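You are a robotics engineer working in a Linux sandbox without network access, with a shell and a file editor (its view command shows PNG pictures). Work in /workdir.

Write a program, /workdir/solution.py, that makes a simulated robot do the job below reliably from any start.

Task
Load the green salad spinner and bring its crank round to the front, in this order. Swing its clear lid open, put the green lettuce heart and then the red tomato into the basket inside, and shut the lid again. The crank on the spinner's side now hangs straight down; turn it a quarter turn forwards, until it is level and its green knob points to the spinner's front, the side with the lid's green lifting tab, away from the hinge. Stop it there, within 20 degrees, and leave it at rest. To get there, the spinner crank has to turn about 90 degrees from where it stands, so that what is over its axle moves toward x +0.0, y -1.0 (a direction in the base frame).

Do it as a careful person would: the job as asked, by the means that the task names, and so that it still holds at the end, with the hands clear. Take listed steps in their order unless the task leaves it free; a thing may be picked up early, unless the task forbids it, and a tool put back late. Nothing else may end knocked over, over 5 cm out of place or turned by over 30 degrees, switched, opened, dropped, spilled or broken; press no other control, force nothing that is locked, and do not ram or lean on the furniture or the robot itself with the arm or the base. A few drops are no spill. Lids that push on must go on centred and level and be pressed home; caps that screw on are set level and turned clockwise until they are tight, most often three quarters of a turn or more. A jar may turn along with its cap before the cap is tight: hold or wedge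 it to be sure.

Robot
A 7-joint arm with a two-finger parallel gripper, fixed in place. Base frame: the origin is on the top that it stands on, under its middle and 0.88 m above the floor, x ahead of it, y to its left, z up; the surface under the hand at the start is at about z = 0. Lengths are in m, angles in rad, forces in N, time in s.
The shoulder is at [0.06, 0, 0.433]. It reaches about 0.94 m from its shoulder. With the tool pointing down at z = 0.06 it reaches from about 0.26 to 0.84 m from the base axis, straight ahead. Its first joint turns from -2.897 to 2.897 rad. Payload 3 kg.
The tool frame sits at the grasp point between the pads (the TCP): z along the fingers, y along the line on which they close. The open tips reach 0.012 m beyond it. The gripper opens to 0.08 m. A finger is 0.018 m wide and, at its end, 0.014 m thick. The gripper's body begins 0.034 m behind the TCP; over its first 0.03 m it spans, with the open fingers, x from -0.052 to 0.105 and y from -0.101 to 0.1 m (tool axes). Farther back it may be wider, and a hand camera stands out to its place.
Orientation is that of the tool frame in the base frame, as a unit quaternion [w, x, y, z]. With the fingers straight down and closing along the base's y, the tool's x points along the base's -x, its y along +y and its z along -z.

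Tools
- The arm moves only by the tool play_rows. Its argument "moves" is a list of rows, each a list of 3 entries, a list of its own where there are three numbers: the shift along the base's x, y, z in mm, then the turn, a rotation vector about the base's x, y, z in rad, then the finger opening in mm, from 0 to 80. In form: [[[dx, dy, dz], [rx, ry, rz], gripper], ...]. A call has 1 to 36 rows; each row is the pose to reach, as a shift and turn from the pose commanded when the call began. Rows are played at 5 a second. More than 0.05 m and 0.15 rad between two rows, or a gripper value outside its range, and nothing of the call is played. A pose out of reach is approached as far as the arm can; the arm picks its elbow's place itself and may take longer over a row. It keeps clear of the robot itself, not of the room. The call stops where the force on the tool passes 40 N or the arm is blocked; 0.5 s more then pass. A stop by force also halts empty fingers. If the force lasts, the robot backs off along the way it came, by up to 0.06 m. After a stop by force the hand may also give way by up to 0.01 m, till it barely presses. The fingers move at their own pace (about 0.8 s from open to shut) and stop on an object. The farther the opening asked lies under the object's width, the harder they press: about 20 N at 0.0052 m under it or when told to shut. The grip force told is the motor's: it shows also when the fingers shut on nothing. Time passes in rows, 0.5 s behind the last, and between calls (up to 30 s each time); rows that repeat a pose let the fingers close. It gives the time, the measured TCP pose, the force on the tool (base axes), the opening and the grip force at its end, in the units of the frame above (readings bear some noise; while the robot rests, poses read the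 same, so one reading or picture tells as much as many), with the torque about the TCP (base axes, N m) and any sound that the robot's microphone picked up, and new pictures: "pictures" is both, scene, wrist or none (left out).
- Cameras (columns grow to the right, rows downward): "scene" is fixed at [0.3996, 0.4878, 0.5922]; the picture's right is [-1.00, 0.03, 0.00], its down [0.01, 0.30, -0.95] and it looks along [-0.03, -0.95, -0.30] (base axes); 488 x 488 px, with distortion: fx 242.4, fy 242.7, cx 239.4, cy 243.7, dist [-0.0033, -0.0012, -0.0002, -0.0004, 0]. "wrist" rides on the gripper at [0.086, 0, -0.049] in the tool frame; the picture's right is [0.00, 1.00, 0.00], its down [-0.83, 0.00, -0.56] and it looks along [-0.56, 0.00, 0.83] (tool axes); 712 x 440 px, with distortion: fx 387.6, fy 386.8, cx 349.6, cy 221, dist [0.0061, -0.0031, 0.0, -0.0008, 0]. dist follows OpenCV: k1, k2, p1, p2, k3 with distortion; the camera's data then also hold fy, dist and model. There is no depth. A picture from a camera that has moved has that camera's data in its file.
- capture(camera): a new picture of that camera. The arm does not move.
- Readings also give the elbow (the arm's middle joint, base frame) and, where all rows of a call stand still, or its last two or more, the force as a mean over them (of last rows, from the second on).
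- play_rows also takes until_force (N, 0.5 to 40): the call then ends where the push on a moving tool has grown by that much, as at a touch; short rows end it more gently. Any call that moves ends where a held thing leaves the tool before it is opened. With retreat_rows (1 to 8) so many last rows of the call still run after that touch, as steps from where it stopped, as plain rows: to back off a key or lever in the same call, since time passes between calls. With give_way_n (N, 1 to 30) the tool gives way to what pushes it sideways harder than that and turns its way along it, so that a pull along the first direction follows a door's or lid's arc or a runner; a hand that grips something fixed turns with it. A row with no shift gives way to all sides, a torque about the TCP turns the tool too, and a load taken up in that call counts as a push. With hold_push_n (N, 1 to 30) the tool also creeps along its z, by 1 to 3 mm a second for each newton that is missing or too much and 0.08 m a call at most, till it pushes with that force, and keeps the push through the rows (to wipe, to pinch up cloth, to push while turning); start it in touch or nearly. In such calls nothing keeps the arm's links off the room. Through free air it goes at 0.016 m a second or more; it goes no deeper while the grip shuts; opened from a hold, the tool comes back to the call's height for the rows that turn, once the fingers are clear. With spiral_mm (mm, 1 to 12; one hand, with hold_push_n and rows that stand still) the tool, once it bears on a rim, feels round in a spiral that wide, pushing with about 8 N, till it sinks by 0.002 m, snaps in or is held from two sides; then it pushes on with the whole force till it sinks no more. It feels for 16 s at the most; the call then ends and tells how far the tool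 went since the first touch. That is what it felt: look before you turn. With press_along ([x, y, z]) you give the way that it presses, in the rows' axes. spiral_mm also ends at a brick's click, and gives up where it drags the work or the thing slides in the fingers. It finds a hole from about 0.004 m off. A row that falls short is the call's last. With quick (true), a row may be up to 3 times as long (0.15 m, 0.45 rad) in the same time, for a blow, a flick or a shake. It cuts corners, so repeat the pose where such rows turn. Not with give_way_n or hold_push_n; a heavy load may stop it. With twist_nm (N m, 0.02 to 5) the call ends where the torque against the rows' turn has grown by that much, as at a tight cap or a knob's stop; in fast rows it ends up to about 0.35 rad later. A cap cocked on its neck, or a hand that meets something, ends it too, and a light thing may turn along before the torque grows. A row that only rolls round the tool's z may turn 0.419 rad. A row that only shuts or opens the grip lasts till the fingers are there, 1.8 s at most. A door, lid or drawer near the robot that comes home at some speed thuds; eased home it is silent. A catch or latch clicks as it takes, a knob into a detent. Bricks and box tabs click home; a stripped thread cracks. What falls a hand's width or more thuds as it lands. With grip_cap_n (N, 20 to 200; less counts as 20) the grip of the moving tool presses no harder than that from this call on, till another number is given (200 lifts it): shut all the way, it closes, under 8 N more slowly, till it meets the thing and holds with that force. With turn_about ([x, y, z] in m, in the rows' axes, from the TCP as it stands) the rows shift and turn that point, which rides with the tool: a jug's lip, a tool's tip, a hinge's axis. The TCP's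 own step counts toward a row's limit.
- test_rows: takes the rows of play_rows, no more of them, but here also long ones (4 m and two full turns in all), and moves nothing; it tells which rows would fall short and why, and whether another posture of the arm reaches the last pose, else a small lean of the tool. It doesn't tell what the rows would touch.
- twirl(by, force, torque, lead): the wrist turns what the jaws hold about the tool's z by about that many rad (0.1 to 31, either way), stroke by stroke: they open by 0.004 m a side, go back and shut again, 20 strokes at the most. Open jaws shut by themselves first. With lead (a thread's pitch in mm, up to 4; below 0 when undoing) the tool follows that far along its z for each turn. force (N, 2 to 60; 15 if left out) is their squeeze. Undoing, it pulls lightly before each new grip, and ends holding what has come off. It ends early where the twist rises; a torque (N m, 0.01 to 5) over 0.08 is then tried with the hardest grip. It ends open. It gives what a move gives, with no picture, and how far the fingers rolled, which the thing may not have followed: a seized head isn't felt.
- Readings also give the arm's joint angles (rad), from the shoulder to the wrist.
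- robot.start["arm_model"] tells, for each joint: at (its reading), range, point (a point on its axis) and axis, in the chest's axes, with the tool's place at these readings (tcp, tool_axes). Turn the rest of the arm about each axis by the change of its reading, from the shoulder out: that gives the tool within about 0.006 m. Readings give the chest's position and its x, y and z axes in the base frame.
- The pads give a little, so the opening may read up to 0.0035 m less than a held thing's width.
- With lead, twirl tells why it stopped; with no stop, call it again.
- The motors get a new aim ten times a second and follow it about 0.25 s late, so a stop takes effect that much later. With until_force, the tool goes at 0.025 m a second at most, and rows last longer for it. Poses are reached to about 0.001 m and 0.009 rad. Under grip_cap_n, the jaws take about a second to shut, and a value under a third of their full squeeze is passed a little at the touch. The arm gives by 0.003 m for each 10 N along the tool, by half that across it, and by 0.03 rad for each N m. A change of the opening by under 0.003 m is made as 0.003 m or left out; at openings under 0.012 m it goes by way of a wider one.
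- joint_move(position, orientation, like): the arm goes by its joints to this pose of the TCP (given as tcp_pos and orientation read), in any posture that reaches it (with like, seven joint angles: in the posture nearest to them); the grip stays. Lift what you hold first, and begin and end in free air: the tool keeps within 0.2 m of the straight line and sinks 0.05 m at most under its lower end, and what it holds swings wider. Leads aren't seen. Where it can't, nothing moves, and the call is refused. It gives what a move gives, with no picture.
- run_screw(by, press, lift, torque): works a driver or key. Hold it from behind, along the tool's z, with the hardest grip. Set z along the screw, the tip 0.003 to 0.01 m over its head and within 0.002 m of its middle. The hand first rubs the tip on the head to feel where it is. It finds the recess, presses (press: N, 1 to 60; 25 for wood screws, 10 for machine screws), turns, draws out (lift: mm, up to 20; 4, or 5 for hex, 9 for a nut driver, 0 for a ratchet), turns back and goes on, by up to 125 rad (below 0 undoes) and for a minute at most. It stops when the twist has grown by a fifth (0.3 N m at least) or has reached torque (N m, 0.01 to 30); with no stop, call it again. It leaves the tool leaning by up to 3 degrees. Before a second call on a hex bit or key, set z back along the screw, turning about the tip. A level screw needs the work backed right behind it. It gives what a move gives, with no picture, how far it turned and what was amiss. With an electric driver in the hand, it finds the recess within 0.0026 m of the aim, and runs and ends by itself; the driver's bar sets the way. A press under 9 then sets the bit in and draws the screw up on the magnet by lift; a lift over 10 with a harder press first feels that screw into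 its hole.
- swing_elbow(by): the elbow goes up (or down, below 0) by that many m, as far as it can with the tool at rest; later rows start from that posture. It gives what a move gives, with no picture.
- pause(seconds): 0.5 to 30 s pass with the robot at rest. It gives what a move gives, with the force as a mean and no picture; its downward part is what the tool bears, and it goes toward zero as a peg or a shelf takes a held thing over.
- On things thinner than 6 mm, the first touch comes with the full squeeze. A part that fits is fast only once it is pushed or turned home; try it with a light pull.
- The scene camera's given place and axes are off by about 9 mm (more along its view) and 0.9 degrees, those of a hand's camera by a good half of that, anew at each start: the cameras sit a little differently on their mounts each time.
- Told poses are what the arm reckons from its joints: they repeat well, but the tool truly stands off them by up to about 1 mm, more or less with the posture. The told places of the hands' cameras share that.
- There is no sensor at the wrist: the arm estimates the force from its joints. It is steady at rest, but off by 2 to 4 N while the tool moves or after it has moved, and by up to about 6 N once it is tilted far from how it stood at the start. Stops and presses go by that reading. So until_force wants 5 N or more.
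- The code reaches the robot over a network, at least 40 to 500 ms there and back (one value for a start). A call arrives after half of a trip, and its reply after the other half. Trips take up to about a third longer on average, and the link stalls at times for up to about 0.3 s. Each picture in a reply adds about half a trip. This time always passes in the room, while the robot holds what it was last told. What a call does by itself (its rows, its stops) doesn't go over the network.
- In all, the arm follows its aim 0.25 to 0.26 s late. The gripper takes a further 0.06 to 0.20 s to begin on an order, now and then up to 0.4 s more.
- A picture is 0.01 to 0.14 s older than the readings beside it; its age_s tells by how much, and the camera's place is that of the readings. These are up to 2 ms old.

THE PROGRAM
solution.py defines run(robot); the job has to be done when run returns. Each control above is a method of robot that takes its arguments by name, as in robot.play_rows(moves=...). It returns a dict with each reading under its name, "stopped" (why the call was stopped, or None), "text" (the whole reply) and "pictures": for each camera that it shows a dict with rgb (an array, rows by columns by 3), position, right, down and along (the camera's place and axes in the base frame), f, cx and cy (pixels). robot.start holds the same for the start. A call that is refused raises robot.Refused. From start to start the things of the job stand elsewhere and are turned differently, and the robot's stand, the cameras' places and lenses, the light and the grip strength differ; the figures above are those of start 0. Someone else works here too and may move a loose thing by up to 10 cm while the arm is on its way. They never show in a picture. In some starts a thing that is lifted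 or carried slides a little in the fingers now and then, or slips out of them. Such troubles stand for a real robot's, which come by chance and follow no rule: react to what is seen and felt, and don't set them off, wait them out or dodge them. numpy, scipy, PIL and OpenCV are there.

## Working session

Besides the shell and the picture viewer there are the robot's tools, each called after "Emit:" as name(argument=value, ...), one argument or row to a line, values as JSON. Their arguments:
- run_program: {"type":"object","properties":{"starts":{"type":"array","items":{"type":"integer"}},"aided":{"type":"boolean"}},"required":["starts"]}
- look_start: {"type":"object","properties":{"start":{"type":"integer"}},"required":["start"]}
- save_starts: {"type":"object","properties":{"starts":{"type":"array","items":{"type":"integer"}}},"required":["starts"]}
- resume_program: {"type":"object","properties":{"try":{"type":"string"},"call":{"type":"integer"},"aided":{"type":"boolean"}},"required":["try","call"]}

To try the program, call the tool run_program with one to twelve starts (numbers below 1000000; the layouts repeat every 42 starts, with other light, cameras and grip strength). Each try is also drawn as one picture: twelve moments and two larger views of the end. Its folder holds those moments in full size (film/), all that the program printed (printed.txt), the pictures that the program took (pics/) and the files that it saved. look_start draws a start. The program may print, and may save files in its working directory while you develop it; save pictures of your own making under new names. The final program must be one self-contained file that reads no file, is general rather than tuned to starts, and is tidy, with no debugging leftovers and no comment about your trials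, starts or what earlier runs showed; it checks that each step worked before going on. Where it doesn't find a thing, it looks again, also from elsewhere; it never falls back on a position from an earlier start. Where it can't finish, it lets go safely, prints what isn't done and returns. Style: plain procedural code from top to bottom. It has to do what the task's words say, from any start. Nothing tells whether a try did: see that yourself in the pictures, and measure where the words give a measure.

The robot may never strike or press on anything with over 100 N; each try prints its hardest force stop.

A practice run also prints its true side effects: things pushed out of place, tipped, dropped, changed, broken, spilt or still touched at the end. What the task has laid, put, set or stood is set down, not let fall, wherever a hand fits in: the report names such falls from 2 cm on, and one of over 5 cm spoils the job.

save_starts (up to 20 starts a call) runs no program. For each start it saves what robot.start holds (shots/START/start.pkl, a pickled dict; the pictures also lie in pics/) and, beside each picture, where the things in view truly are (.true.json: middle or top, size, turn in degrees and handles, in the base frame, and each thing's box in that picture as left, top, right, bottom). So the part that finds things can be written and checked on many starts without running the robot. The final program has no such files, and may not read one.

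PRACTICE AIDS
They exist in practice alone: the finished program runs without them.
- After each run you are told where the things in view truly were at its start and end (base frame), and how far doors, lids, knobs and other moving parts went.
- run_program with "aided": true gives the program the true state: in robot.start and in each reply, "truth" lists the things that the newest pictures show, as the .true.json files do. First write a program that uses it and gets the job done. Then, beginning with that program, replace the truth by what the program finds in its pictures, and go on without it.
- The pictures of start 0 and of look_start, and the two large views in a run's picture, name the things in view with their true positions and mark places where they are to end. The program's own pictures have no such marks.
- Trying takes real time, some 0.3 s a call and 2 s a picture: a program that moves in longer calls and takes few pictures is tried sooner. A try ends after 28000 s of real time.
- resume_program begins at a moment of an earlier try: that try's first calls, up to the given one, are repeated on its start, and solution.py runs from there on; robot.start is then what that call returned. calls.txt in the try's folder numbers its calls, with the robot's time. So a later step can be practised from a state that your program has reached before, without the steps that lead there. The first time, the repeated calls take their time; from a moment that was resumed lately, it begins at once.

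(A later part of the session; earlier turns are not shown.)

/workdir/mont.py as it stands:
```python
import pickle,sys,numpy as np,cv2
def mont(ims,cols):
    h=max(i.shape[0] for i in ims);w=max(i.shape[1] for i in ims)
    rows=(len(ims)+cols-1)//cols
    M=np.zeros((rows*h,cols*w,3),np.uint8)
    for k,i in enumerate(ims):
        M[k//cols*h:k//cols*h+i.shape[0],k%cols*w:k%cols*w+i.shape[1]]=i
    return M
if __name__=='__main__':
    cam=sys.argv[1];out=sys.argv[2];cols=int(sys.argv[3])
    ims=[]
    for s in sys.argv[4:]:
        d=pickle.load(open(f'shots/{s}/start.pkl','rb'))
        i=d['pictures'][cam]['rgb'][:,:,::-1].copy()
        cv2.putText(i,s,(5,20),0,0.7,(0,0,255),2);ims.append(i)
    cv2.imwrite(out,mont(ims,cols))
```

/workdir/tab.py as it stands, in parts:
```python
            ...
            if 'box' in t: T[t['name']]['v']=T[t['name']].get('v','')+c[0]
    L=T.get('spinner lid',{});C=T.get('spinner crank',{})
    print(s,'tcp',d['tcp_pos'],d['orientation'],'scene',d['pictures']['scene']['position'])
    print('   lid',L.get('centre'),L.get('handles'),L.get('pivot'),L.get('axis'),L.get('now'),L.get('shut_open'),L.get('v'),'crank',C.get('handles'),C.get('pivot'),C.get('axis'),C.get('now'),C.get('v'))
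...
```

View /workdir/my/m1.png

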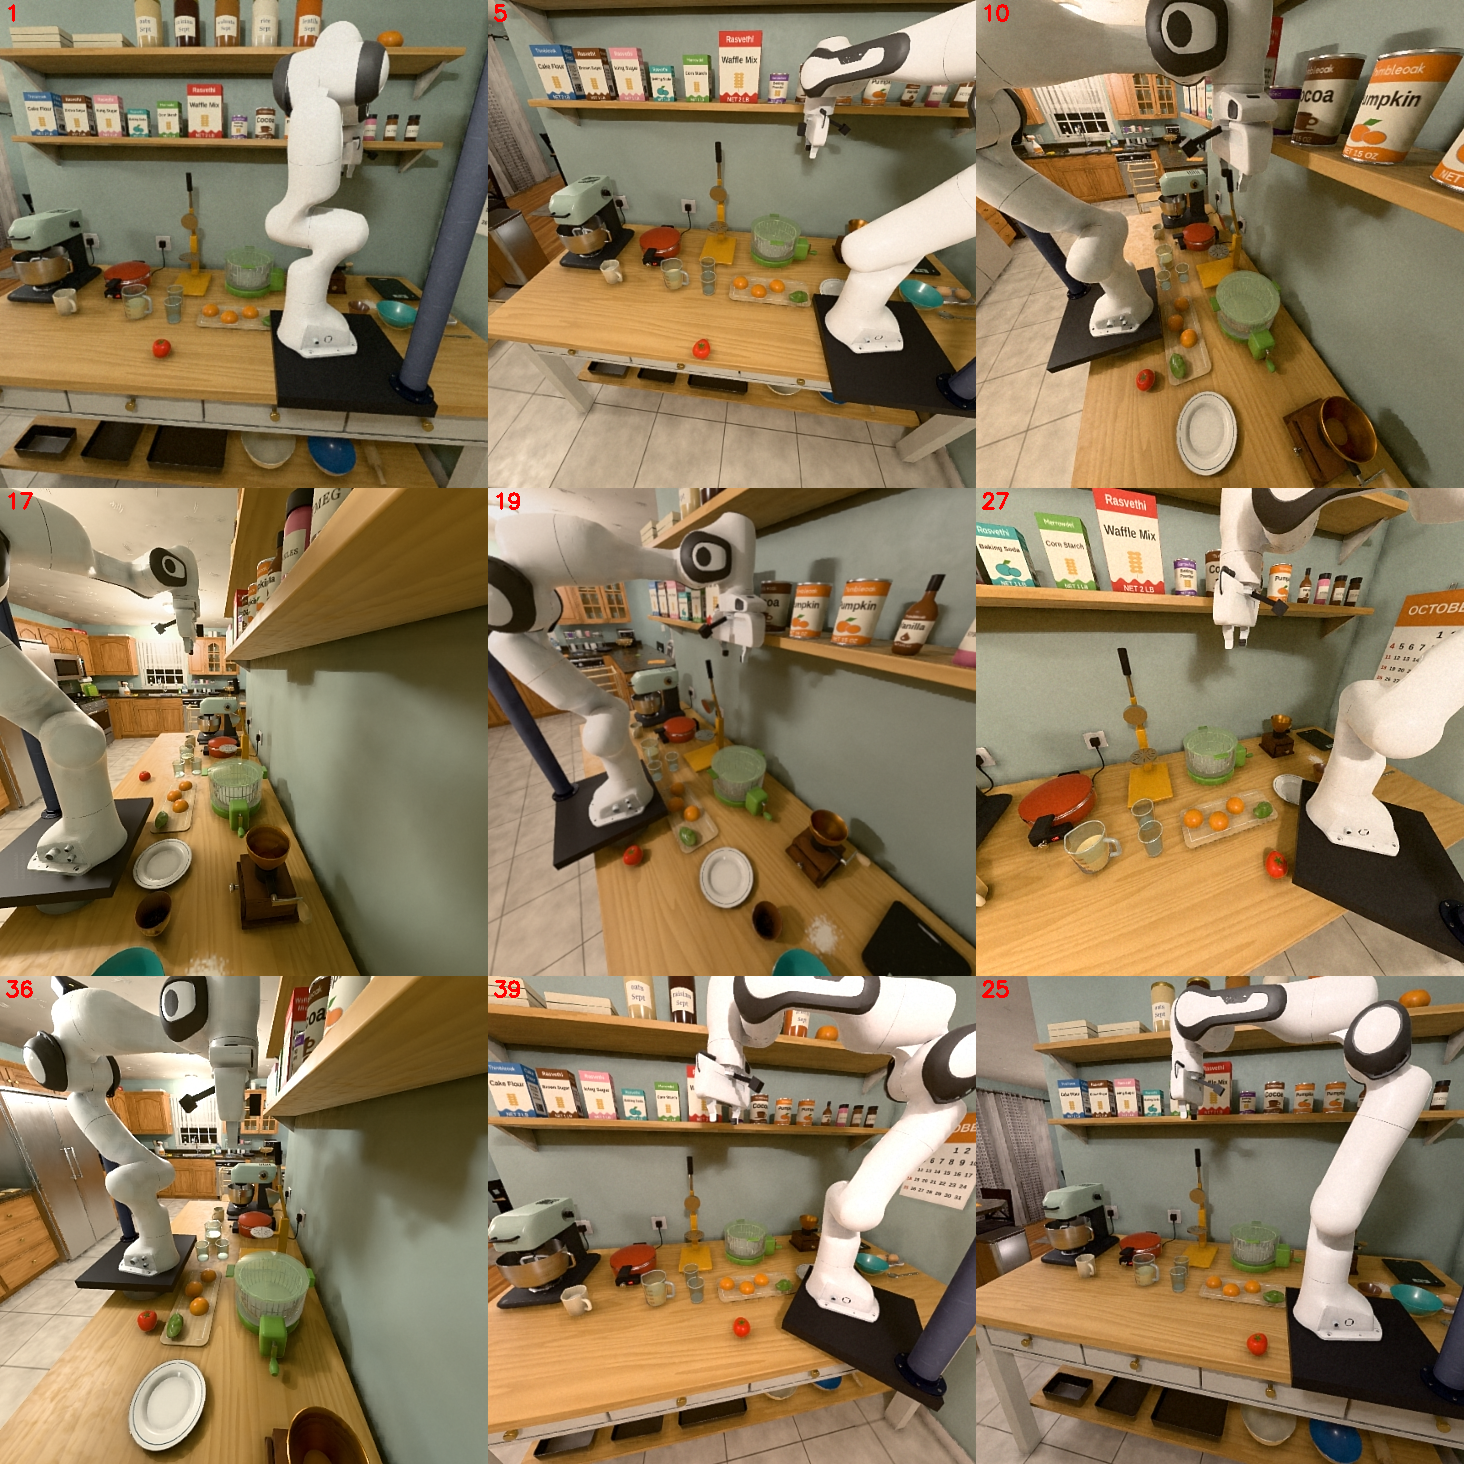

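View /workdir/my/m2.png

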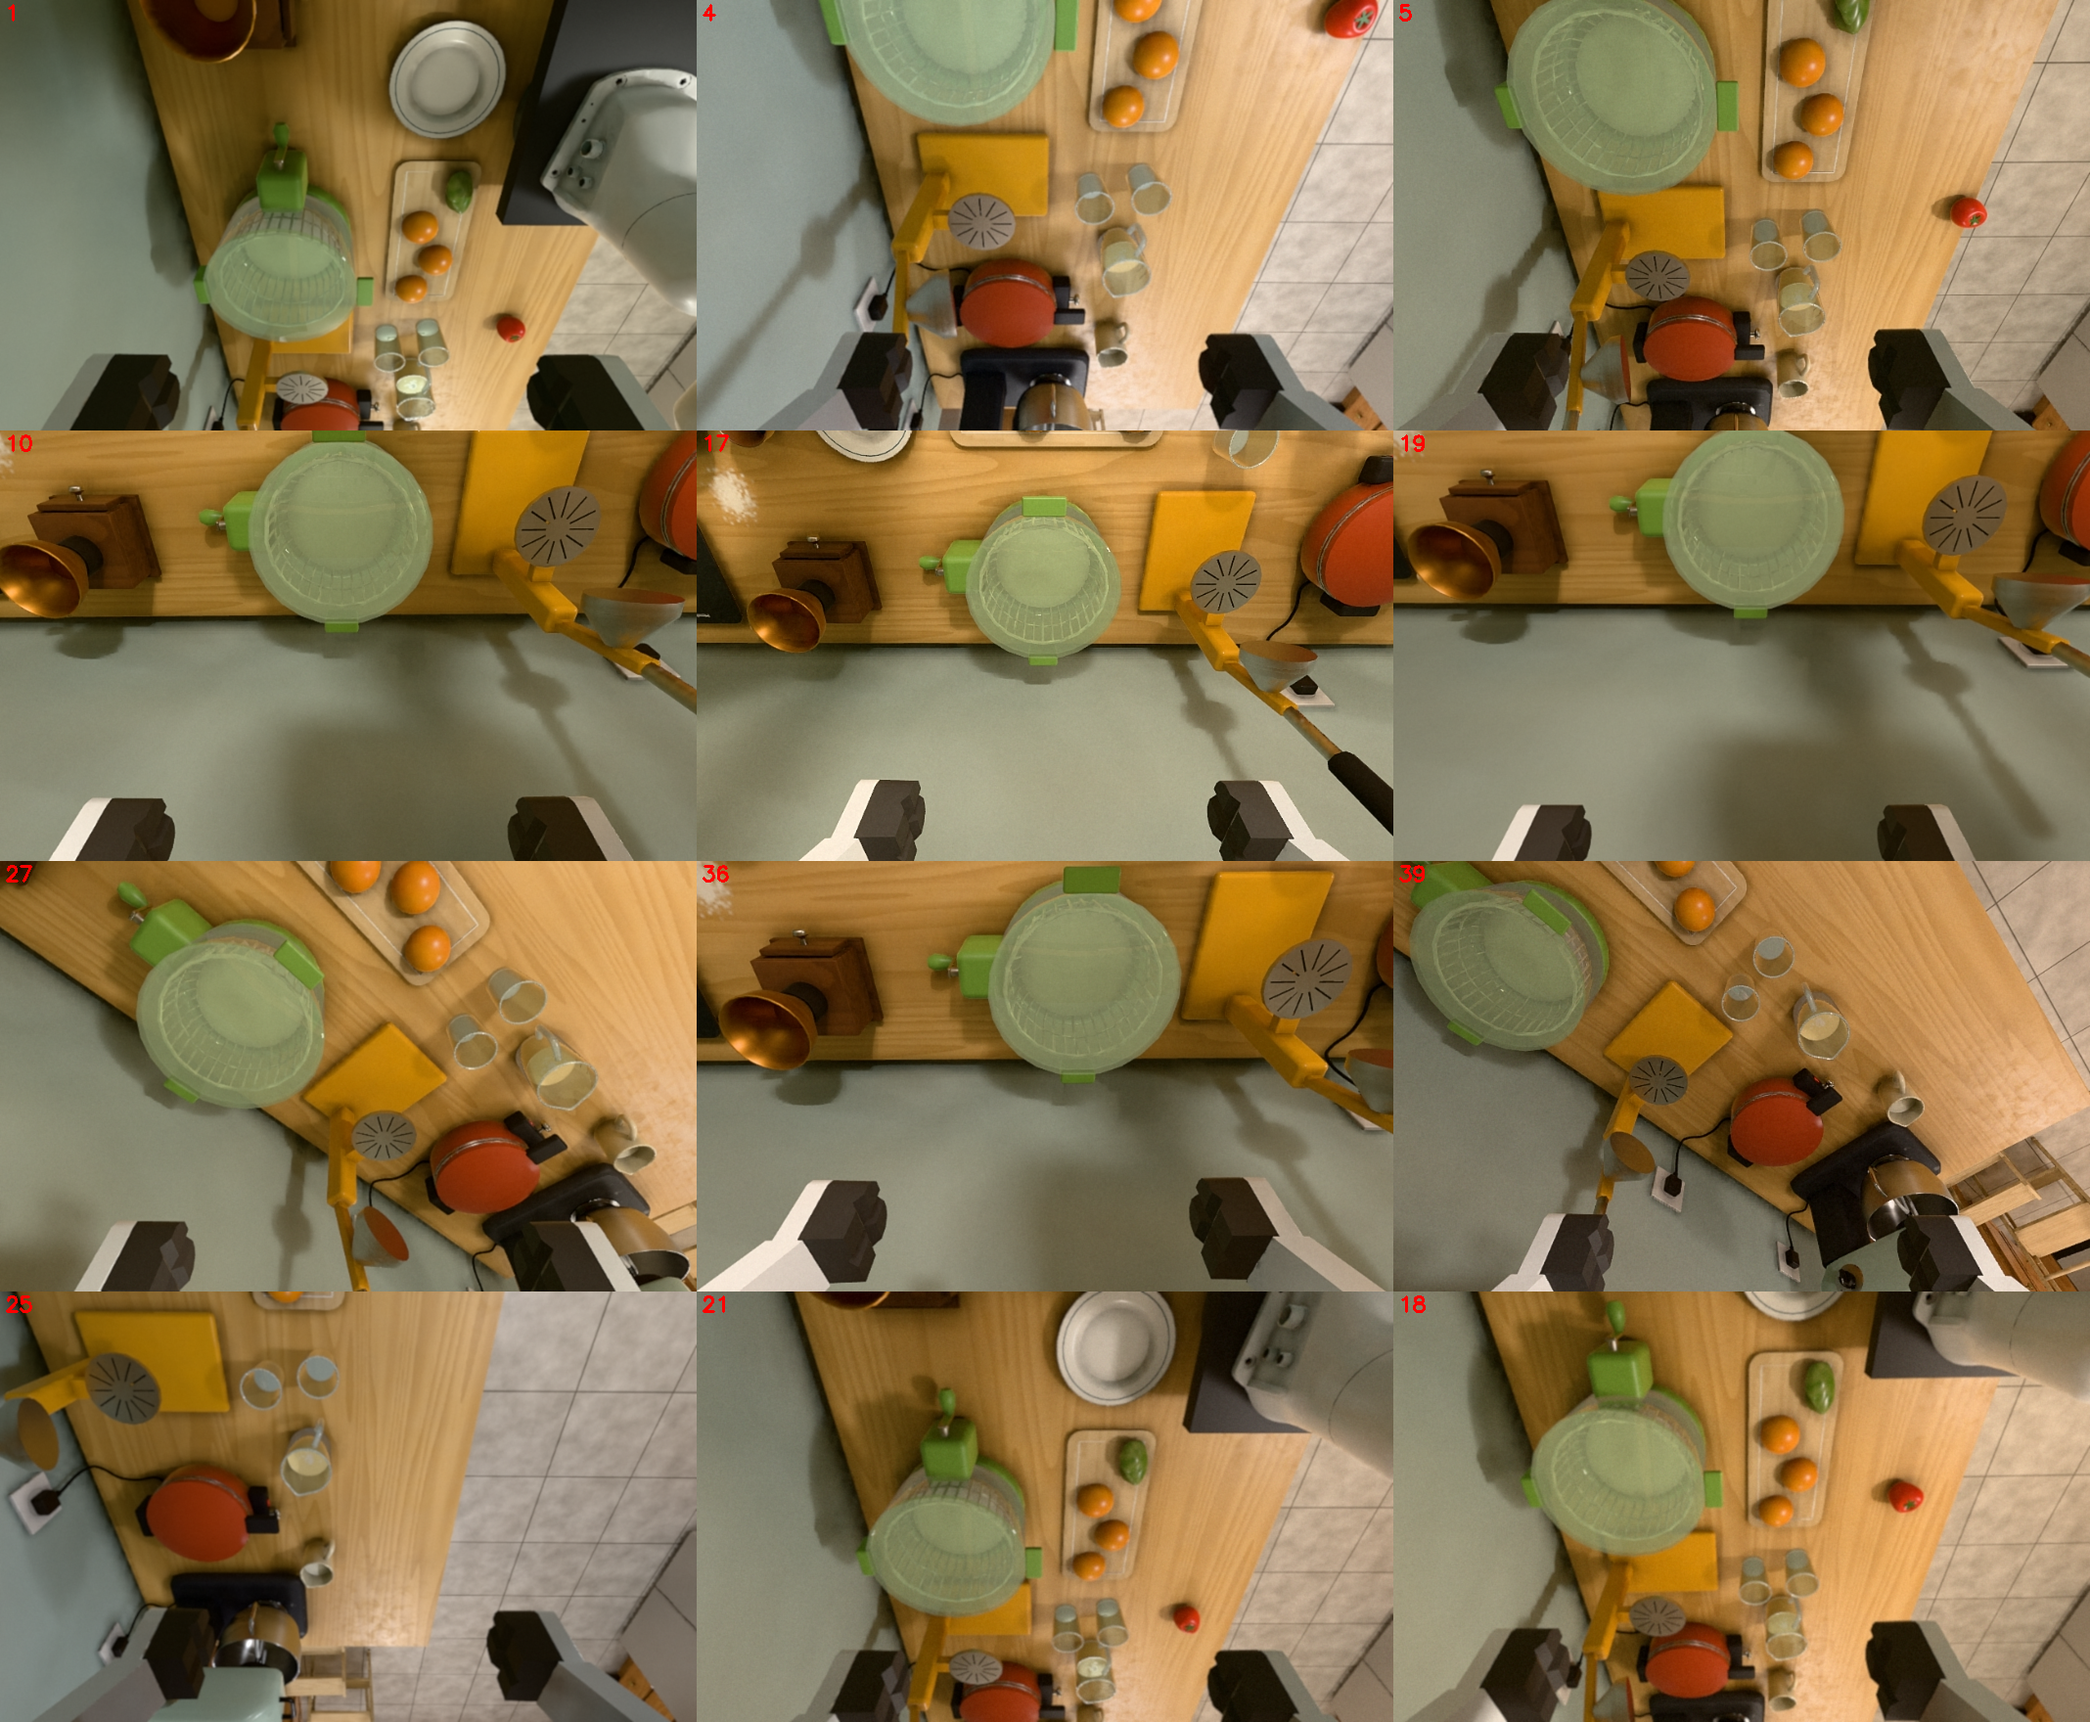

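```bash
cd /workdir; cat > dev.py <<'E'
import pickle,json,glob,os,numpy as np,cv2
from scipy.spatial.transform import Rotation as Rot
from mont import mont
def truth(s):
    T={}
    for c in('scene','wrist'):
        for t in json.load(open(f'/workdir/shots/{s}/pics/000_{c}.true.json'))['things']:
            T.setdefault(t['name'],{}).update(t)
    return T
def sframe(s):
    T=truth(s%42 if not os.path.exists(f'/workdir/shots/{s}') else s);L=T['spinner lid']
    f=np.array(L['handles'][0])-L['pivot'];f[2]=0;f/=np.linalg.norm(f)
    a=np.round(np.arctan2(f[1],f[0])/(np.pi/4))*np.pi/4;f=np.array([np.cos(a),np.sin(a),0])
    o=np.array(L['pivot'])+0.125*f;o[2]=0
    R=np.array([[f[1],-f[0],0],f,[0,0,1]]).T
    return o,R
def start(s): return pickle.load(open(f'/workdir/shots/{s}/start.pkl','rb'))
def loadpic(png):
    p=json.load(open(png[:-4]+'.json'))
    for k in('position','right','down','along','dist'): p[k]=np.array(p[k],float)
    p['rgb']=cv2.imread(png)[:,:,::-1].copy();return p
def proj(p,P):
    P=np.atleast_2d(P)-p['position'];z=P@p['along'];x=P@p['right']/z;y=P@p['down']/z
    k1,k2,p1,p2,k3=p['dist'];r=x*x+y*y;g=1+k1*r+k2*r*r+k3*r**3
    return np.c_[p['f']*(x*g+2*p1*x*y+p2*(r+2*x*x))+p['cx'],p['fy']*(y*g+p1*(r+2*y*y)+2*p2*x*y)+p['cy']]
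def ray(p,uv):
    K=np.array([[p['f'],0,p['cx']],[0,p['fy'],p['cy']],[0,0,1]])
    n=cv2.undistortPoints(np.array(uv,float).reshape(-1,1,2),K,p['dist']).reshape(-1,2)
    return n[:,:1]*p['right']+n[:,1:]*p['down']+p['along']
def onz(p,uv,z):
    d=ray(p,uv);return p['position']+d*((z-p['position'][2])/d[:,2:])
def tri(obs):
    A=np.zeros((3,3));b=np.zeros(3)
    for p,uv in obs:
        d=ray(p,uv)[0];d/=np.linalg.norm(d);M=np.eye(3)-np.outer(d,d);A+=M;b+=M@p['position']
    return np.linalg.solve(A,b)
def ortho(p,o,R,z,xr,yr,res=0.001,grid=0.05):
    xs=np.arange(xr[0],xr[1],res);ys=np.arange(yr[1],yr[0],-res)
    X,Y=np.meshgrid(xs,ys);P=np.c_[X.ravel(),Y.ravel(),np.full(X.size,z)]@R.T+o
    uv=proj(p,P).astype(np.float32);uv[(P-p['position'])@p['along']<0.02]=-9
    im=cv2.remap(p['rgb'][:,:,::-1],uv[:,0].reshape(X.shape),uv[:,1].reshape(X.shape),cv2.INTER_CUBIC).copy()
    ov=im.copy()
    for g in np.arange(np.ceil(xr[0]/grid)*grid,xr[1],grid):
        c=int(round((g-xr[0])/res));cv2.line(ov,(c,0),(c,len(ys)),(255,255,0),1);cv2.putText(im,'%d'%round(g*1000),(c+1,10),0,0.35,(0,0,255));cv2.putText(ov,'%d'%round(g*1000),(c+1,10),0,0.35,(0,0,255))
    for g in np.arange(np.ceil(yr[0]/grid)*grid,yr[1],grid):
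        c=int(round((yr[1]-g)/res));cv2.line(ov,(0,c),(len(xs),c),(255,255,0),1);cv2.putText(im,'%d'%round(g*1000),(0,c-1),0,0.35,(0,0,255));cv2.putText(ov,'%d'%round(g*1000),(0,c-1),0,0.35,(0,0,255))
    return cv2.addWeighted(im,0.7,ov,0.3,0)
E
python3 - <<'E'
from dev import *
for s in [0,1,10,17,19,25,27,36,39]:
    p=start(s)['pictures']['wrist'];d=start(s)
    q=d['orientation'];R=Rot.from_quat(q[1:]+q[:1]).as_matrix()
    print(s,(R.T@(p['position']-d['tcp_pos'])).round(4),(R.T@p['along']).round(3),p['f'],p['cx'],p['cy'],p['rgb'].shape,d['joint angles'],d['finger_gap'])
ims=[]
for s in [0,1,21]:
    p=start(s)['pictures']['wrist']
    ims.append(ortho(p,np.zeros(3),np.eye(3),0.1,(-0.25,0.3),(-0.3,0.25)))
for s in [5,10,27]:
    p=start(s)['pictures']['scene']
    ims.append(ortho(p,np.zeros(3),np.eye(3),0.1,(-0.25,0.3),(-0.3,0.25)))
cv2.imwrite('my/a.png',mont(ims,3))
E
```

```text
0 [ 0.0864  0.0013 -0.0494] [-0.561  0.001  0.828] 387.6 349.6 221.0 (440, 712, 3) [-1.789, -0.379, -0.073, 1.876, -0.028, 1.642, -1.857] 0.0799
1 [ 0.0855 -0.0011 -0.0493] [-0.562 -0.001  0.827] 387.6 349.6 221.0 (440, 712, 3) [-1.991, -0.424, -0.03, 2.189, -0.014, 1.379, -2.016] 0.0799
10 [ 0.0872 -0.0003 -0.0491] [-0.564 -0.001  0.826] 387.6 349.6 221.0 (440, 712, 3) [-0.157, -0.634, -0.119, 2.199, -0.07, 1.573, -0.253] 0.0801
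17 [ 0.0862 -0.0011 -0.049 ] [-0.563  0.     0.827] 387.6 349.6 221.0 (440, 712, 3) [0.681, -0.527, 0.108, 2.035, 0.054, 1.632, 0.777] 0.0799
19 [ 0.0858  0.0014 -0.0492] [-0.562 -0.001  0.827] 387.6 349.6 221.0 (440, 712, 3) [-0.265, -0.517, -0.084, 2.087, -0.042, 1.569, -0.337] 0.08
25 [ 0.0852  0.0008 -0.049 ] [-0.562 -0.001  0.827] 387.6 349.6 221.0 (440, 712, 3) [-0.211, -0.339, -0.094, 1.857, -0.031, 1.623, -0.3] 0.08
27 [ 0.0857 -0.0015 -0.0491] [-0.562  0.001  0.827] 387.6 349.6 221.0 (440, 712, 3) [0.141, -0.738, -0.086, 2.395, -0.056, 1.484, 0.084] 0.0799
36 [ 0.0854  0.0006 -0.0492] [-0.563  0.     0.827] 387.6 349.6 221.0 (440, 712, 3) [-0.209, -0.658, -0.23, 2.325, -0.141, 1.464, -0.377] 0.08
39 [ 0.0847  0.0002 -0.0491] [-0.562 -0.001  0.827] 387.6 349.6 221.0 (440, 712, 3) [0.305, -0.525, 0.117, 2.0, 0.058, 1.665, 0.412] 0.0799
```

View /workdir/my/a.png

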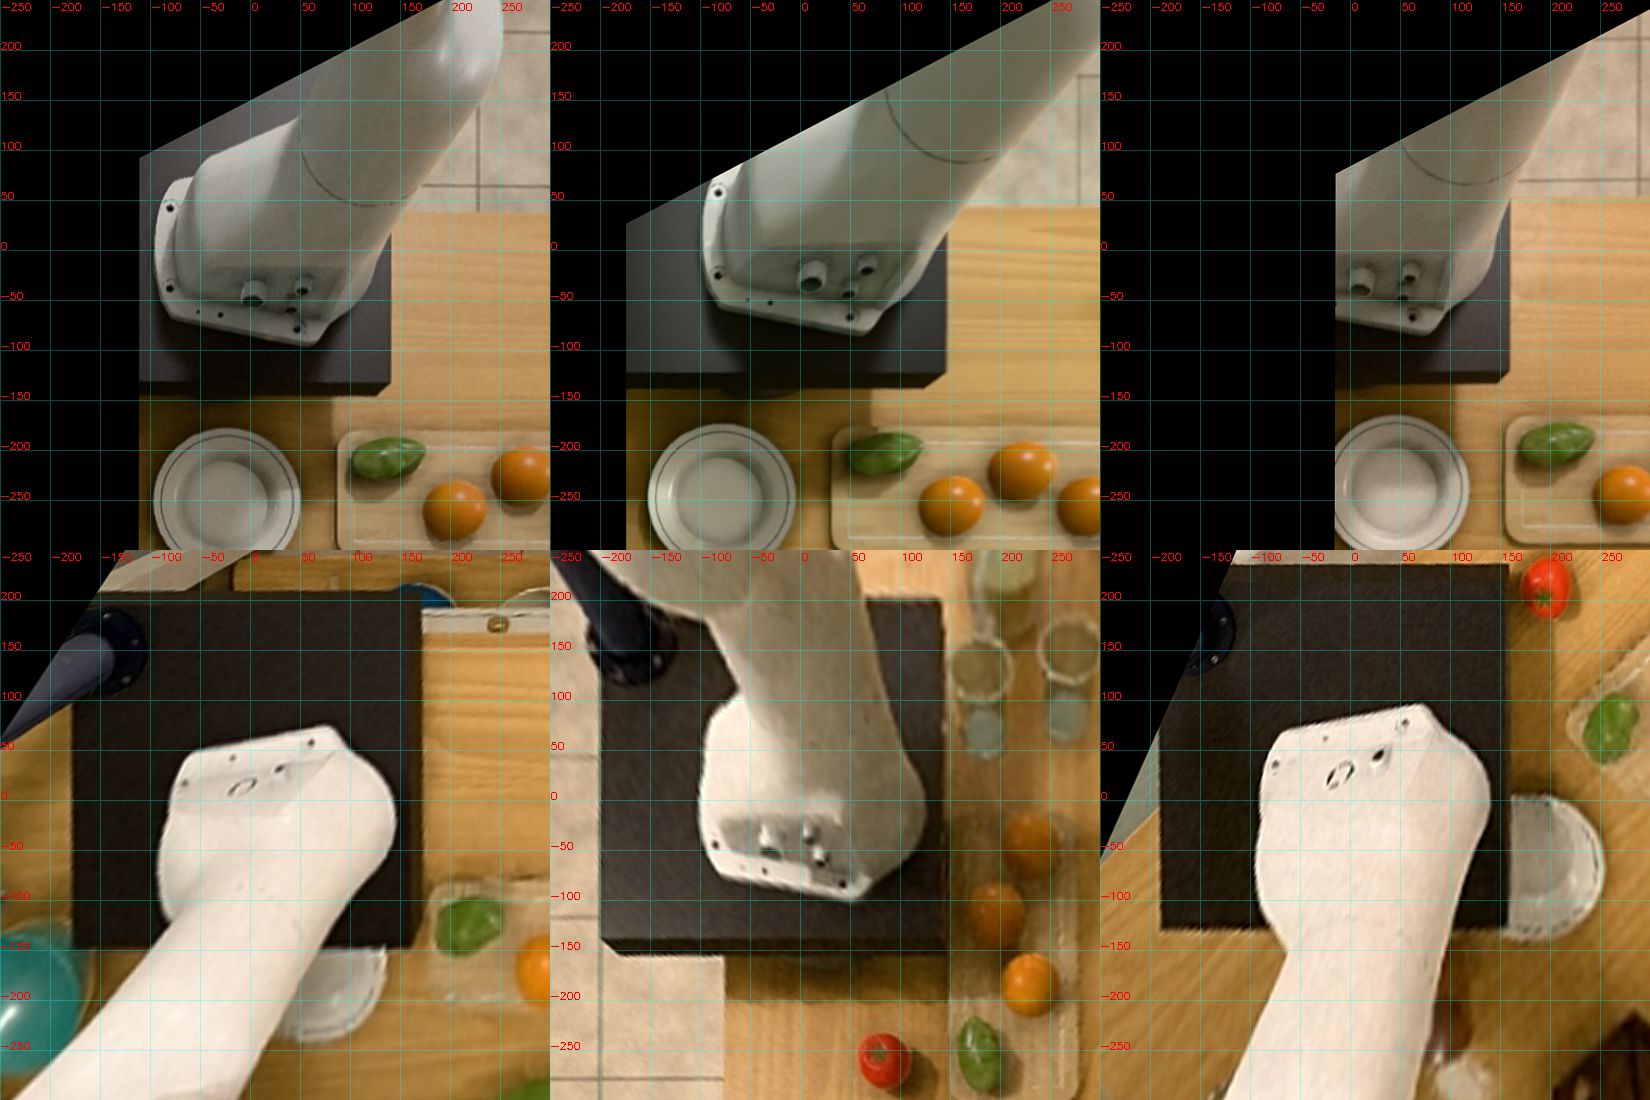

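```bash
cd /workdir; cat > base.py <<'E'
import numpy as np, cv2, os, sys
from scipy.spatial.transform import Rotation as Rot
def unit(v):
    v=np.array(v,float);return v/np.linalg.norm(v)
def pose_of(r):
    q=r['orientation'];return np.array(r['tcp_pos'],float),Rot.from_quat([q[1],q[2],q[3],q[0]]).as_matrix()
def frame(z,x):
    z=unit(z);x=unit(np.array(x,float)-np.dot(x,z)*z);return np.c_[x,np.cross(z,x),z]
CAMP=np.array([0.086,0,-0.049]);CAMR=np.array([[0,1,0],[-0.827,0,-0.562],[-0.562,0,0.827]]).T
def view(eye,target,up):
    a=unit(np.subtract(target,eye));d=-unit(np.array(up,float)-np.dot(up,a)*a);r=np.cross(d,a)
    R=Rot.from_matrix(np.c_[r,d,a]@CAMR.T).as_matrix();return np.array(eye)-R@CAMP,R
S={}
def show(r,tag=''):
    print(tag,'t',r['time'],'p',r['tcp_pos'],'q',r['joint angles'],'F',r['wrist_force'],'M',r['moment'],'gap',r['finger_gap'],r['finger_force'],'stop',r['stopped'])
def path(robot,poses,grip,step=0.04,turn=0.12,tag='',**kw):
    p0,R0=S['cmd'];rows=[];pa,Ra=p0,R0
    for pb,Rb in poses:
        pb=np.array(pb,float)
        w=Rot.from_matrix(Rb@Ra.T).as_rotvec();n=max(1,int(np.ceil(max(np.linalg.norm(pb-pa)/step,np.linalg.norm(w)/turn))))
        for k in range(1,n+1): rows.append((pa+(pb-pa)*k/n,Rot.from_rotvec(w*k/n).as_matrix()@Ra))
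        pa,Ra=pb,Rb
    pics=kw.pop('pictures',None)
    while rows:
        part,rows=rows[:20],rows[20:]
        p0,R0=S['cmd']
        m=[[((p-p0)*1000).tolist(),Rot.from_matrix(R@R0.T).as_rotvec().tolist(),grip] for p,R in part]
        k=dict(kw)
        if pics and not rows:k['pictures']=pics
        r=robot.play_rows(moves=m,**k)
        S['cmd']=part[-1]
        p,R=pose_of(r)
        show(r,tag);print('     err',((p-S['cmd'][0])*1000).round(1),Rot.from_matrix(R@S['cmd'][1].T).as_rotvec().round(3))
        if r['stopped']:
            print(r['text']);S['cmd']=(p,R);break
    return r
E
cat base.py > solution.py; cat >> solution.py <<'E'
def run(robot):
    print(os.getcwd(),os.listdir('.'))
    S['cmd']=pose_of(robot.start);p,R=S['cmd']
    r=path(robot,[(p+[0.0,0.05,0],R),((0.15,-0.35,0.5),R),((0.25,-0.33,0.42),R)],80,pictures='wrist')
    print(r['text']);print(r.keys())
    for eye,tg,up in [((0.28,-0.40,0.45),(0.28,-0.48,0.16),(-1,0,0)),
                      ((0.28,-0.36,0.36),(0.28,-0.36,0.16),(-1,0,0)),
                      ((0.28,-0.25,0.35),(0.28,-0.45,0.12),(0,1,0)),
                      ((0.28,-0.20,0.22),(0.28,-0.45,0.10),(0,0,-1)),
                      ((0.28,-0.20,0.35),(0.28,-0.65,0.40),(0,0,-1)),
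                      ((0.12,-0.30,0.25),(0.08,-0.48,0.06),(0,0,-1)),
                      ((0.07,-0.33,0.16),(0.07,-0.48,0.06),(0,0,-1)),
                      ((0.05,-0.33,0.35),(0.05,-0.48,0.06),(0,1,0)),
                      ((0.05,-0.45,0.33),(0.07,-0.48,0.06),(-1,0,0)),
                      ((0.25,-0.3,0.4),(0.2,-0.2,0.0),(-1,0,0)),
                      ]:
        r=path(robot,[view(eye,tg,up)],80,pictures='both')
E
```

```text
(no output)
```

Emit:
run_program(
  starts=[0],
  aided=true,
)

```text
start 0: the program ran to its end; ended at 22 s after 11 calls; force stops 0; side effects: none; picture: runs/004_start0/film.png
truly, at the start (base frame, m): spinner lid middle [0.28, -0.477, 0.168], turned to -0.0 degrees (shut 0.0, open 100.0); lettuce heart middle [0.183, -0.18, 0.024], turned -175.0 degrees; tomato middle [0.544, -0.093, 0.024], turned 118.0 degrees; spinner crank middle [0.08, -0.48, 0.042], turned to 90.0 degrees (shut 0.0, open 360.0); vanilla bottle middle [-0.113, -0.516, 0.735], turned 175.0 degrees; pumpkin can middle [-0.007, -0.535, 0.735], turned -175.0 degrees; sprinkles jar middle [-0.197, -0.516, 0.73], turned -180.0 degrees; pumpkin can middle [0.109, -0.534, 0.735], turned -176.0 degrees; cocoa can middle [0.23, -0.535, 0.74], turned -179.0 degrees; pumpkin middle [-0.064, -0.545, 1.033], turned -177.0 degrees; baking powder can middle [0.339, -0.529, 0.725], turned 177.0 degrees
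truly, at the end (base frame, m): spinner lid middle [0.28, -0.477, 0.168], turned to -0.0 degrees (shut 0.0, open 100.0); lettuce heart middle [0.183, -0.18, 0.024], turned -175.0 degrees; spinner basket inside top [0.28, -0.48, 0.049], turned 90.0 degrees; tomato middle [0.544, -0.093, 0.024], turned 118.0 degrees; spinner crank middle [0.08, -0.48, 0.042], turned to 90.0 degrees (shut 0.0, open 360.0); orange half middle [0.265, -0.238, 0.024], turned 180.0 degrees; chopping board middle [0.3, -0.218, 0.004], turned 180.0 degrees; orange half middle [0.345, -0.198, 0.024], turned 180.0 degrees; orange half middle [0.425, -0.238, 0.024], turned 180.0 degrees; spinner basket middle [0.28, -0.48, 0.085], turned to 450.0 degrees (shut 0.0, open 360.0); salad spinner middle [0.254, -0.49, 0.085], turned 180.0 degrees; side plate middle [0.0, -0.23, 0.011], turned 180.0 degrees; juice glass middle [0.56, -0.185, 0.043], turned 180.0 degrees; juice glass middle [0.58, -0.28, 0.043], turned 180.0 degrees; baking bench third drawer middle [0.181, -0.109, -0.135], slid to 0.0 (shut 0.0, open 0.36); lever citrus press middle [0.56, -0.475, 0.118], turned 180.0 degrees
truly, parts that move: spinner lid turns from 0 (shut) to 100 (open) degrees: -0 at the start, -0 to -0 on the way, -0 at the end; spinner crank turns from 0 (shut) to 360 (open) degrees: 90 at the start, 90 to 90 on the way, 90 at the end; citrus press lever turns from -75 (shut) to 6 (open) degrees: -74.9 at the start, -74.9 to -74.9 on the way, -74.9 at the end; spinner basket turns from 0 (shut) to 360 (open) degrees: 450 at the start, 450 to 450 on the way, 450 at the end; baking bench third drawer slides from 0 (shut) to 360 (open) mm: 0 at the start, 0 to 0 on the way, 0 at the end; coffee mill drawer slides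 from 0 (shut) to 85 (open) mm: 0 at the start, 0 to 0 on the way, 0 at the end; coffee mill crank turns from 0 (shut) to 360 (open) degrees: 0.7 at the start, 0.7 to 0.7 on the way, 0.7 at the end
.077, -1.269]
elbow: [0.0929, 0.1069, 0.7399]
joints allow a turn about the tool's z of: [4.014, -3.491]
chest position: [-0.0002, -0.0001, 0.433]
chest axes: [[1.0, 0.0, 0.0], [0.0, 1.0, 0.0], [0.0, 0.0, 1.0]]
dict_keys(['stopped', 'text', 'time', 'tcp_pos', 'orientation', 'wrist_force', 'moment', 'finger_gap', 'finger_force', 'joint angles', 'elbow', "joints allow a turn about the tool's z of", 'chest position', 'chest axes', 'truth', 'pictures'])
 t 5.2 p [0.3245, -0.424, 0.3647] q [-1.871, 0.166, 1.094, 2.162, -0.757, 1.318, -0.323] F [-0.8, 1.0, 1.1] M [-0.02, 0.0, 0.03] gap 0.0799 0.1 stop None
     err [ 0.9 -0.4  0.4] [-0.004 -0.003  0.   ]
 t 6.6 p [0.3237, -0.36, 0.2704] q [-1.799, 0.374, 1.051, 2.234, -0.716, 1.335, -0.305] F [0.6, -0.5, -0.1] M [0.03, 0.01, 0.08] gap 0.0799 0.0 stop None
     err [ 0.1  0.  -0.7] [0.002 0.002 0.001]
 t 10.3 p [0.2803, -0.3417, 0.312] q [-1.848, -0.419, 0.937, 2.721, 0.463, 0.632, 0.262] F [0.8, 0.3, -1.2] M [0.08, 0.0, -0.25] gap 0.0799 0.1 stop None
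     err [ 0.3 -0.5  0.5] [ 0.004 -0.001  0.   ]
 t 11.8 p [0.2795, -0.2987, 0.2213] q [-2.389, -0.374, 1.813, 3.004, 0.4, -0.246, 0.665] F [1.3, -2.1, 0.0] M [0.27, 0.07, 0.07] gap 0.0799 0.0 stop None
     err [-0.5  0.3  0.5] [-0.003 -0.    -0.001]
 t 13.8 p [0.2801, -0.283, 0.4031] q [-1.574, -1.724, 1.66, 3.035, 1.522, 0.641, 0.171] F [3.3, -2.0, -3.1] M [0.02, 0.16, -0.19] gap 0.0799 0.1 stop None
     err [ 0.1  0.5 -0. ] [0.003 0.001 0.002]
 t 16.3 p [0.0996, -0.391, 0.2167] q [-2.833, -1.075, 1.663, 2.707, 1.539, 0.942, -0.609] F [0.9, -0.5, -1.8] M [0.05, 0.13, -0.05] gap 0.0799 0.0 stop None
     err [-0.2 -0.   0.1] [ 0.001 -0.001  0.001]
 t 17.9 p [0.0708, -0.4275, 0.1475] q [-2.857, -1.724, 1.925, 2.674, 2.25, 1.297, -0.89] F [1.5, -0.8, 1.1] M [0.34, 0.18, -0.03] gap 0.0799 0.0 stop None
     err [0.8 0.6 0.5] [ 0.     0.004 -0.004]
 t 18.8 p [0.0706, -0.4264, 0.1484] q [-2.854, -1.721, 1.925, 2.677, 2.248, 1.297, -0.888] F [1.2, -0.9, -0.5] M [0.23, 0.11, -0.06] gap 0.0799 0.1 stop None
     err [  20.6  -16.9 -142.7] [-0.507  0.006 -0.003]
 t 19.8 p [0.074, -0.4275, 0.1469] q [-2.852, -1.733, 1.923, 2.67, 2.244, 1.311, -0.939] F [-0.3, -0.5, -1.2] M [0.1, 0.04, 0.11] gap 0.0799 0.0 stop None
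     err [-26.   31.9 -98.2] [-0.606 -0.772 -1.347]
 t 21.9 p [0.2555, -0.245, 0.2114] q [-2.075, -1.326, 1.635, 2.806, 1.36, 1.262, -0.208] F [0.4, -2.0, -0.4] M [0.11, -0.05, -0.13] gap 0.0799 0.0 stop None
     err [-27.1  32.3 -97.9] [-0.877 -0.29  -1.394]
```

```bash
cd /workdir; ls -R runs/004_start0 | head -80; head -c 3000 runs/004_start0/printed.txt; cat runs/004_start0/calls.txt
```

```text
runs/004_start0:
calls.txt
film
film.png
pics
printed.txt
solution.py

runs/004_start0/film:
00_0s.png
01_5s.png
02_7s.png
03_10s.png
04_12s.png
05_14s.png
06_16s.png
07_18s.png
08_19s.png
09_20s.png
10_22s.png
11_22s.png

runs/004_start0/pics:
000_scene.json
000_scene.png
000_wrist.json
000_wrist.png
001_wrist.json
001_wrist.png
002_scene.json
002_scene.png
002_wrist.json
002_wrist.png
003_scene.json
003_scene.png
003_wrist.json
003_wrist.png
004_scene.json
004_scene.png
004_wrist.json
004_wrist.png
005_scene.json
005_scene.png
005_wrist.json
005_wrist.png
006_scene.json
006_scene.png
006_wrist.json
006_wrist.png
007_scene.json
007_scene.png
007_wrist.json
007_wrist.png
008_scene.json
008_scene.png
008_wrist.json
008_wrist.png
009_scene.json
009_scene.png
009_wrist.json
009_wrist.png
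010_scene.json
010_scene.png
010_wrist.json
010_wrist.png
011_scene.json
011_scene.png
011_wrist.json
011_wrist.png
/workdir/runs/004_start0 ['.link', 'solution.py', 'printed.txt', 'pics']
 t 3.4 p [0.2506, -0.3301, 0.4202] q [-1.539, -0.56, 0.461, 2.594, 0.271, 1.077, -1.269] F [-0.9, -0.8, 1.7] M [-0.02, -0.11, 0.01] gap 0.0799 0.2 stop None
     err [ 0.6 -0.1  0.2] [0.    0.002 0.   ]
time: 3.4
tcp_pos: [0.2506, -0.3301, 0.4202]
orientation: [-0.001, 0.001, 1.0, 0.0]
wrist_force: [-0.9, -0.8, 1.7]
moment: [-0.02, -0.11, 0.01]
finger_gap: 0.0799
finger_force: 0.2
joint angles: [-1.539, -0.56, 0.461, 2.594, 0.271, 1.077, -1.269]
elbow: [0.0929, 0.1069, 0.7399]
joints allow a turn about the tool's z of: [4.014, -3.491]
chest position: [-0.0002, -0.0001, 0.433]
chest axes: [[1.0, 0.0, 0.0], [0.0, 1.0, 0.0], [0.0, 0.0, 1.0]]
dict_keys(['stopped', 'text', 'time', 'tcp_pos', 'orientation', 'wrist_force', 'moment', 'finger_gap', 'finger_force', 'joint angles', 'elbow', "joints allow a turn about the tool's z of", 'chest position', 'chest axes', 'truth', 'pictures'])
 t 5.2 p [0.3245, -0.424, 0.3647] q [-1.871, 0.166, 1.094, 2.162, -0.757, 1.318, -0.323] F [-0.8, 1.0, 1.1] M [-0.02, 0.0, 0.03] gap 0.0799 0.1 stop None
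     err [ 0.9 -0.4  0.4] [-0.004 -0.003  0.   ]
 t 6.6 p [0.3237, -0.36, 0.2704] q [-1.799, 0.374, 1.051, 2.234, -0.716, 1.335, -0.305] F [0.6, -0.5, -0.1] M [0.03, 0.01, 0.08] gap 0.0799 0.0 stop None
     err [ 0.1  0.  -0.7] [0.002 0.002 0.001]
 t 10.3 p [0.2803, -0.3417, 0.312] q [-1.848, -0.419, 0.937, 2.721, 0.463, 0.632, 0.262] F [0.8, 0.3, -1.2] M [0.08, 0.0, -0.25] gap 0.0799 0.1 stop None
     err [ 0.3 -0.5  0.5] [ 0.004 -0.001  0.   ]
 t 11.8 p [0.2795, -0.2987, 0.2213] q [-2.389, -0.374, 1.813, 3.004, 0.4, -0.246, 0.665] F [1.3, -2.1, 0.0] M [0.27, 0.07, 0.07] gap 0.0799 0.0 stop None
     err [-0.5  0.3  0.5] [-0.003 -0.    -0.001]
 t 13.8 p [0.2801, -0.283, 0.4031] q [-1.574, -1.724, 1.66, 3.035, 1.522, 0.641, 0.171] F [3.3, -2.0, -3.1] M [0.02, 0.16, -0.19] gap 0.0799 0.1 stop None
     err [ 0.1  0.5 -0. ] [0.003 0.001 0.002]
 t 16.3 p [0.0996, -0.391, 0.2167] q [-2.833, -1.075, 1.663, 2.707, 1.539, 0.942, -0.609] F [0.9, -0.5, -1.8] M [0.05, 0.13, -0.05] gap 0.0799 0.0 stop None
     err [-0.2 -0.   0.1] [ 0.001 -0.001  0.001]
 t 17.9 p [0.0708, -0.4275, 0.1475] q [-2.857, -1.724, 1.925, 2.674, 2.25, 1.297, -0.89] F [1.5, -0.8, 1.1] M [0.34, 0.18, -0.03] gap 0.0799 0.0 stop None
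     err [0.8 0.6 0.5] [ 0.     0.004 -0.004]
 t 18.8 p [0.0706, -0.4264, 0.1484] q [-2.854, -1.721, 1.925, 2.677, 2.248, 1.297, -0.888] F [1.2, -0.9, -0.5] M [0.23, 0.11, -0.06] gap 0.0799 0.1 stop None
     err [  20.6  -16.9 -142.7] [-0.507  0.006 -0.003]
 t 19.8 p [0.074, -0.4275, 0.1469] q [-2.852, -1.733, 1.923, 2.67, 2.244, 1.311, -0.939] F [-0.3, -0.5, -1.2] M [0.1, 0.04, 0.11] gap 0.0799 0.0 stop None
     err [-26.   31.9 -98.2] [-0.606 -0.772 -1.347]
 t 21.9 p [0.2555, -0.245, 0.2114] q [-2.075, -1.326, 1.635, 2.806, 1.36, 1.262, -0.208] F [0.4, -2.0, -0.4] M [0.11, -0.05, -0.13] gap 0.0799 0.0 stop None
     err [-27.1  32.3 -97.9] [-0.877 -0.29 1 3.4 s play_rows
2 5.2 s play_rows
3 6.6 s play_rows
4 10.3 s play_rows
5 11.8 s play_rows
6 13.8 s play_rows
7 16.3 s play_rows
8 17.9 s play_rows
9 18.8 s play_rows
10 19.8 s play_rows
11 21.9 s play_rows
```

View /workdir/runs/004_start0/film.png

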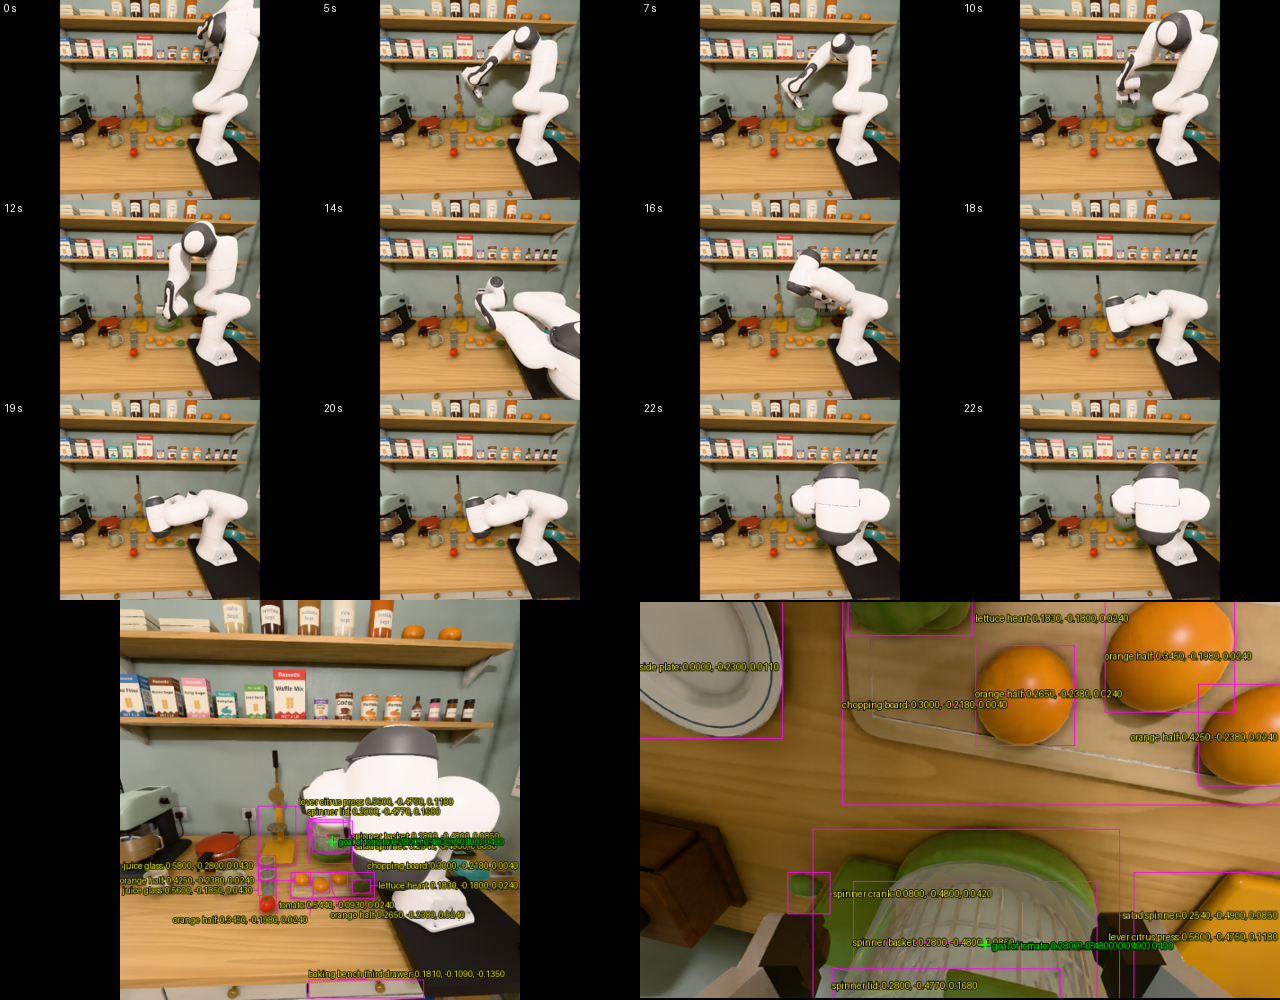

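```bash
cd /workdir; python3 - <<'E'
from dev import *
ims=[cv2.imread(f'runs/004_start0/pics/{k:03d}_wrist.png') for k in (2,3,4,5,7,8)]
cv2.imwrite('my/a.png',mont(ims,2))
E
```

```text
(no output)
```

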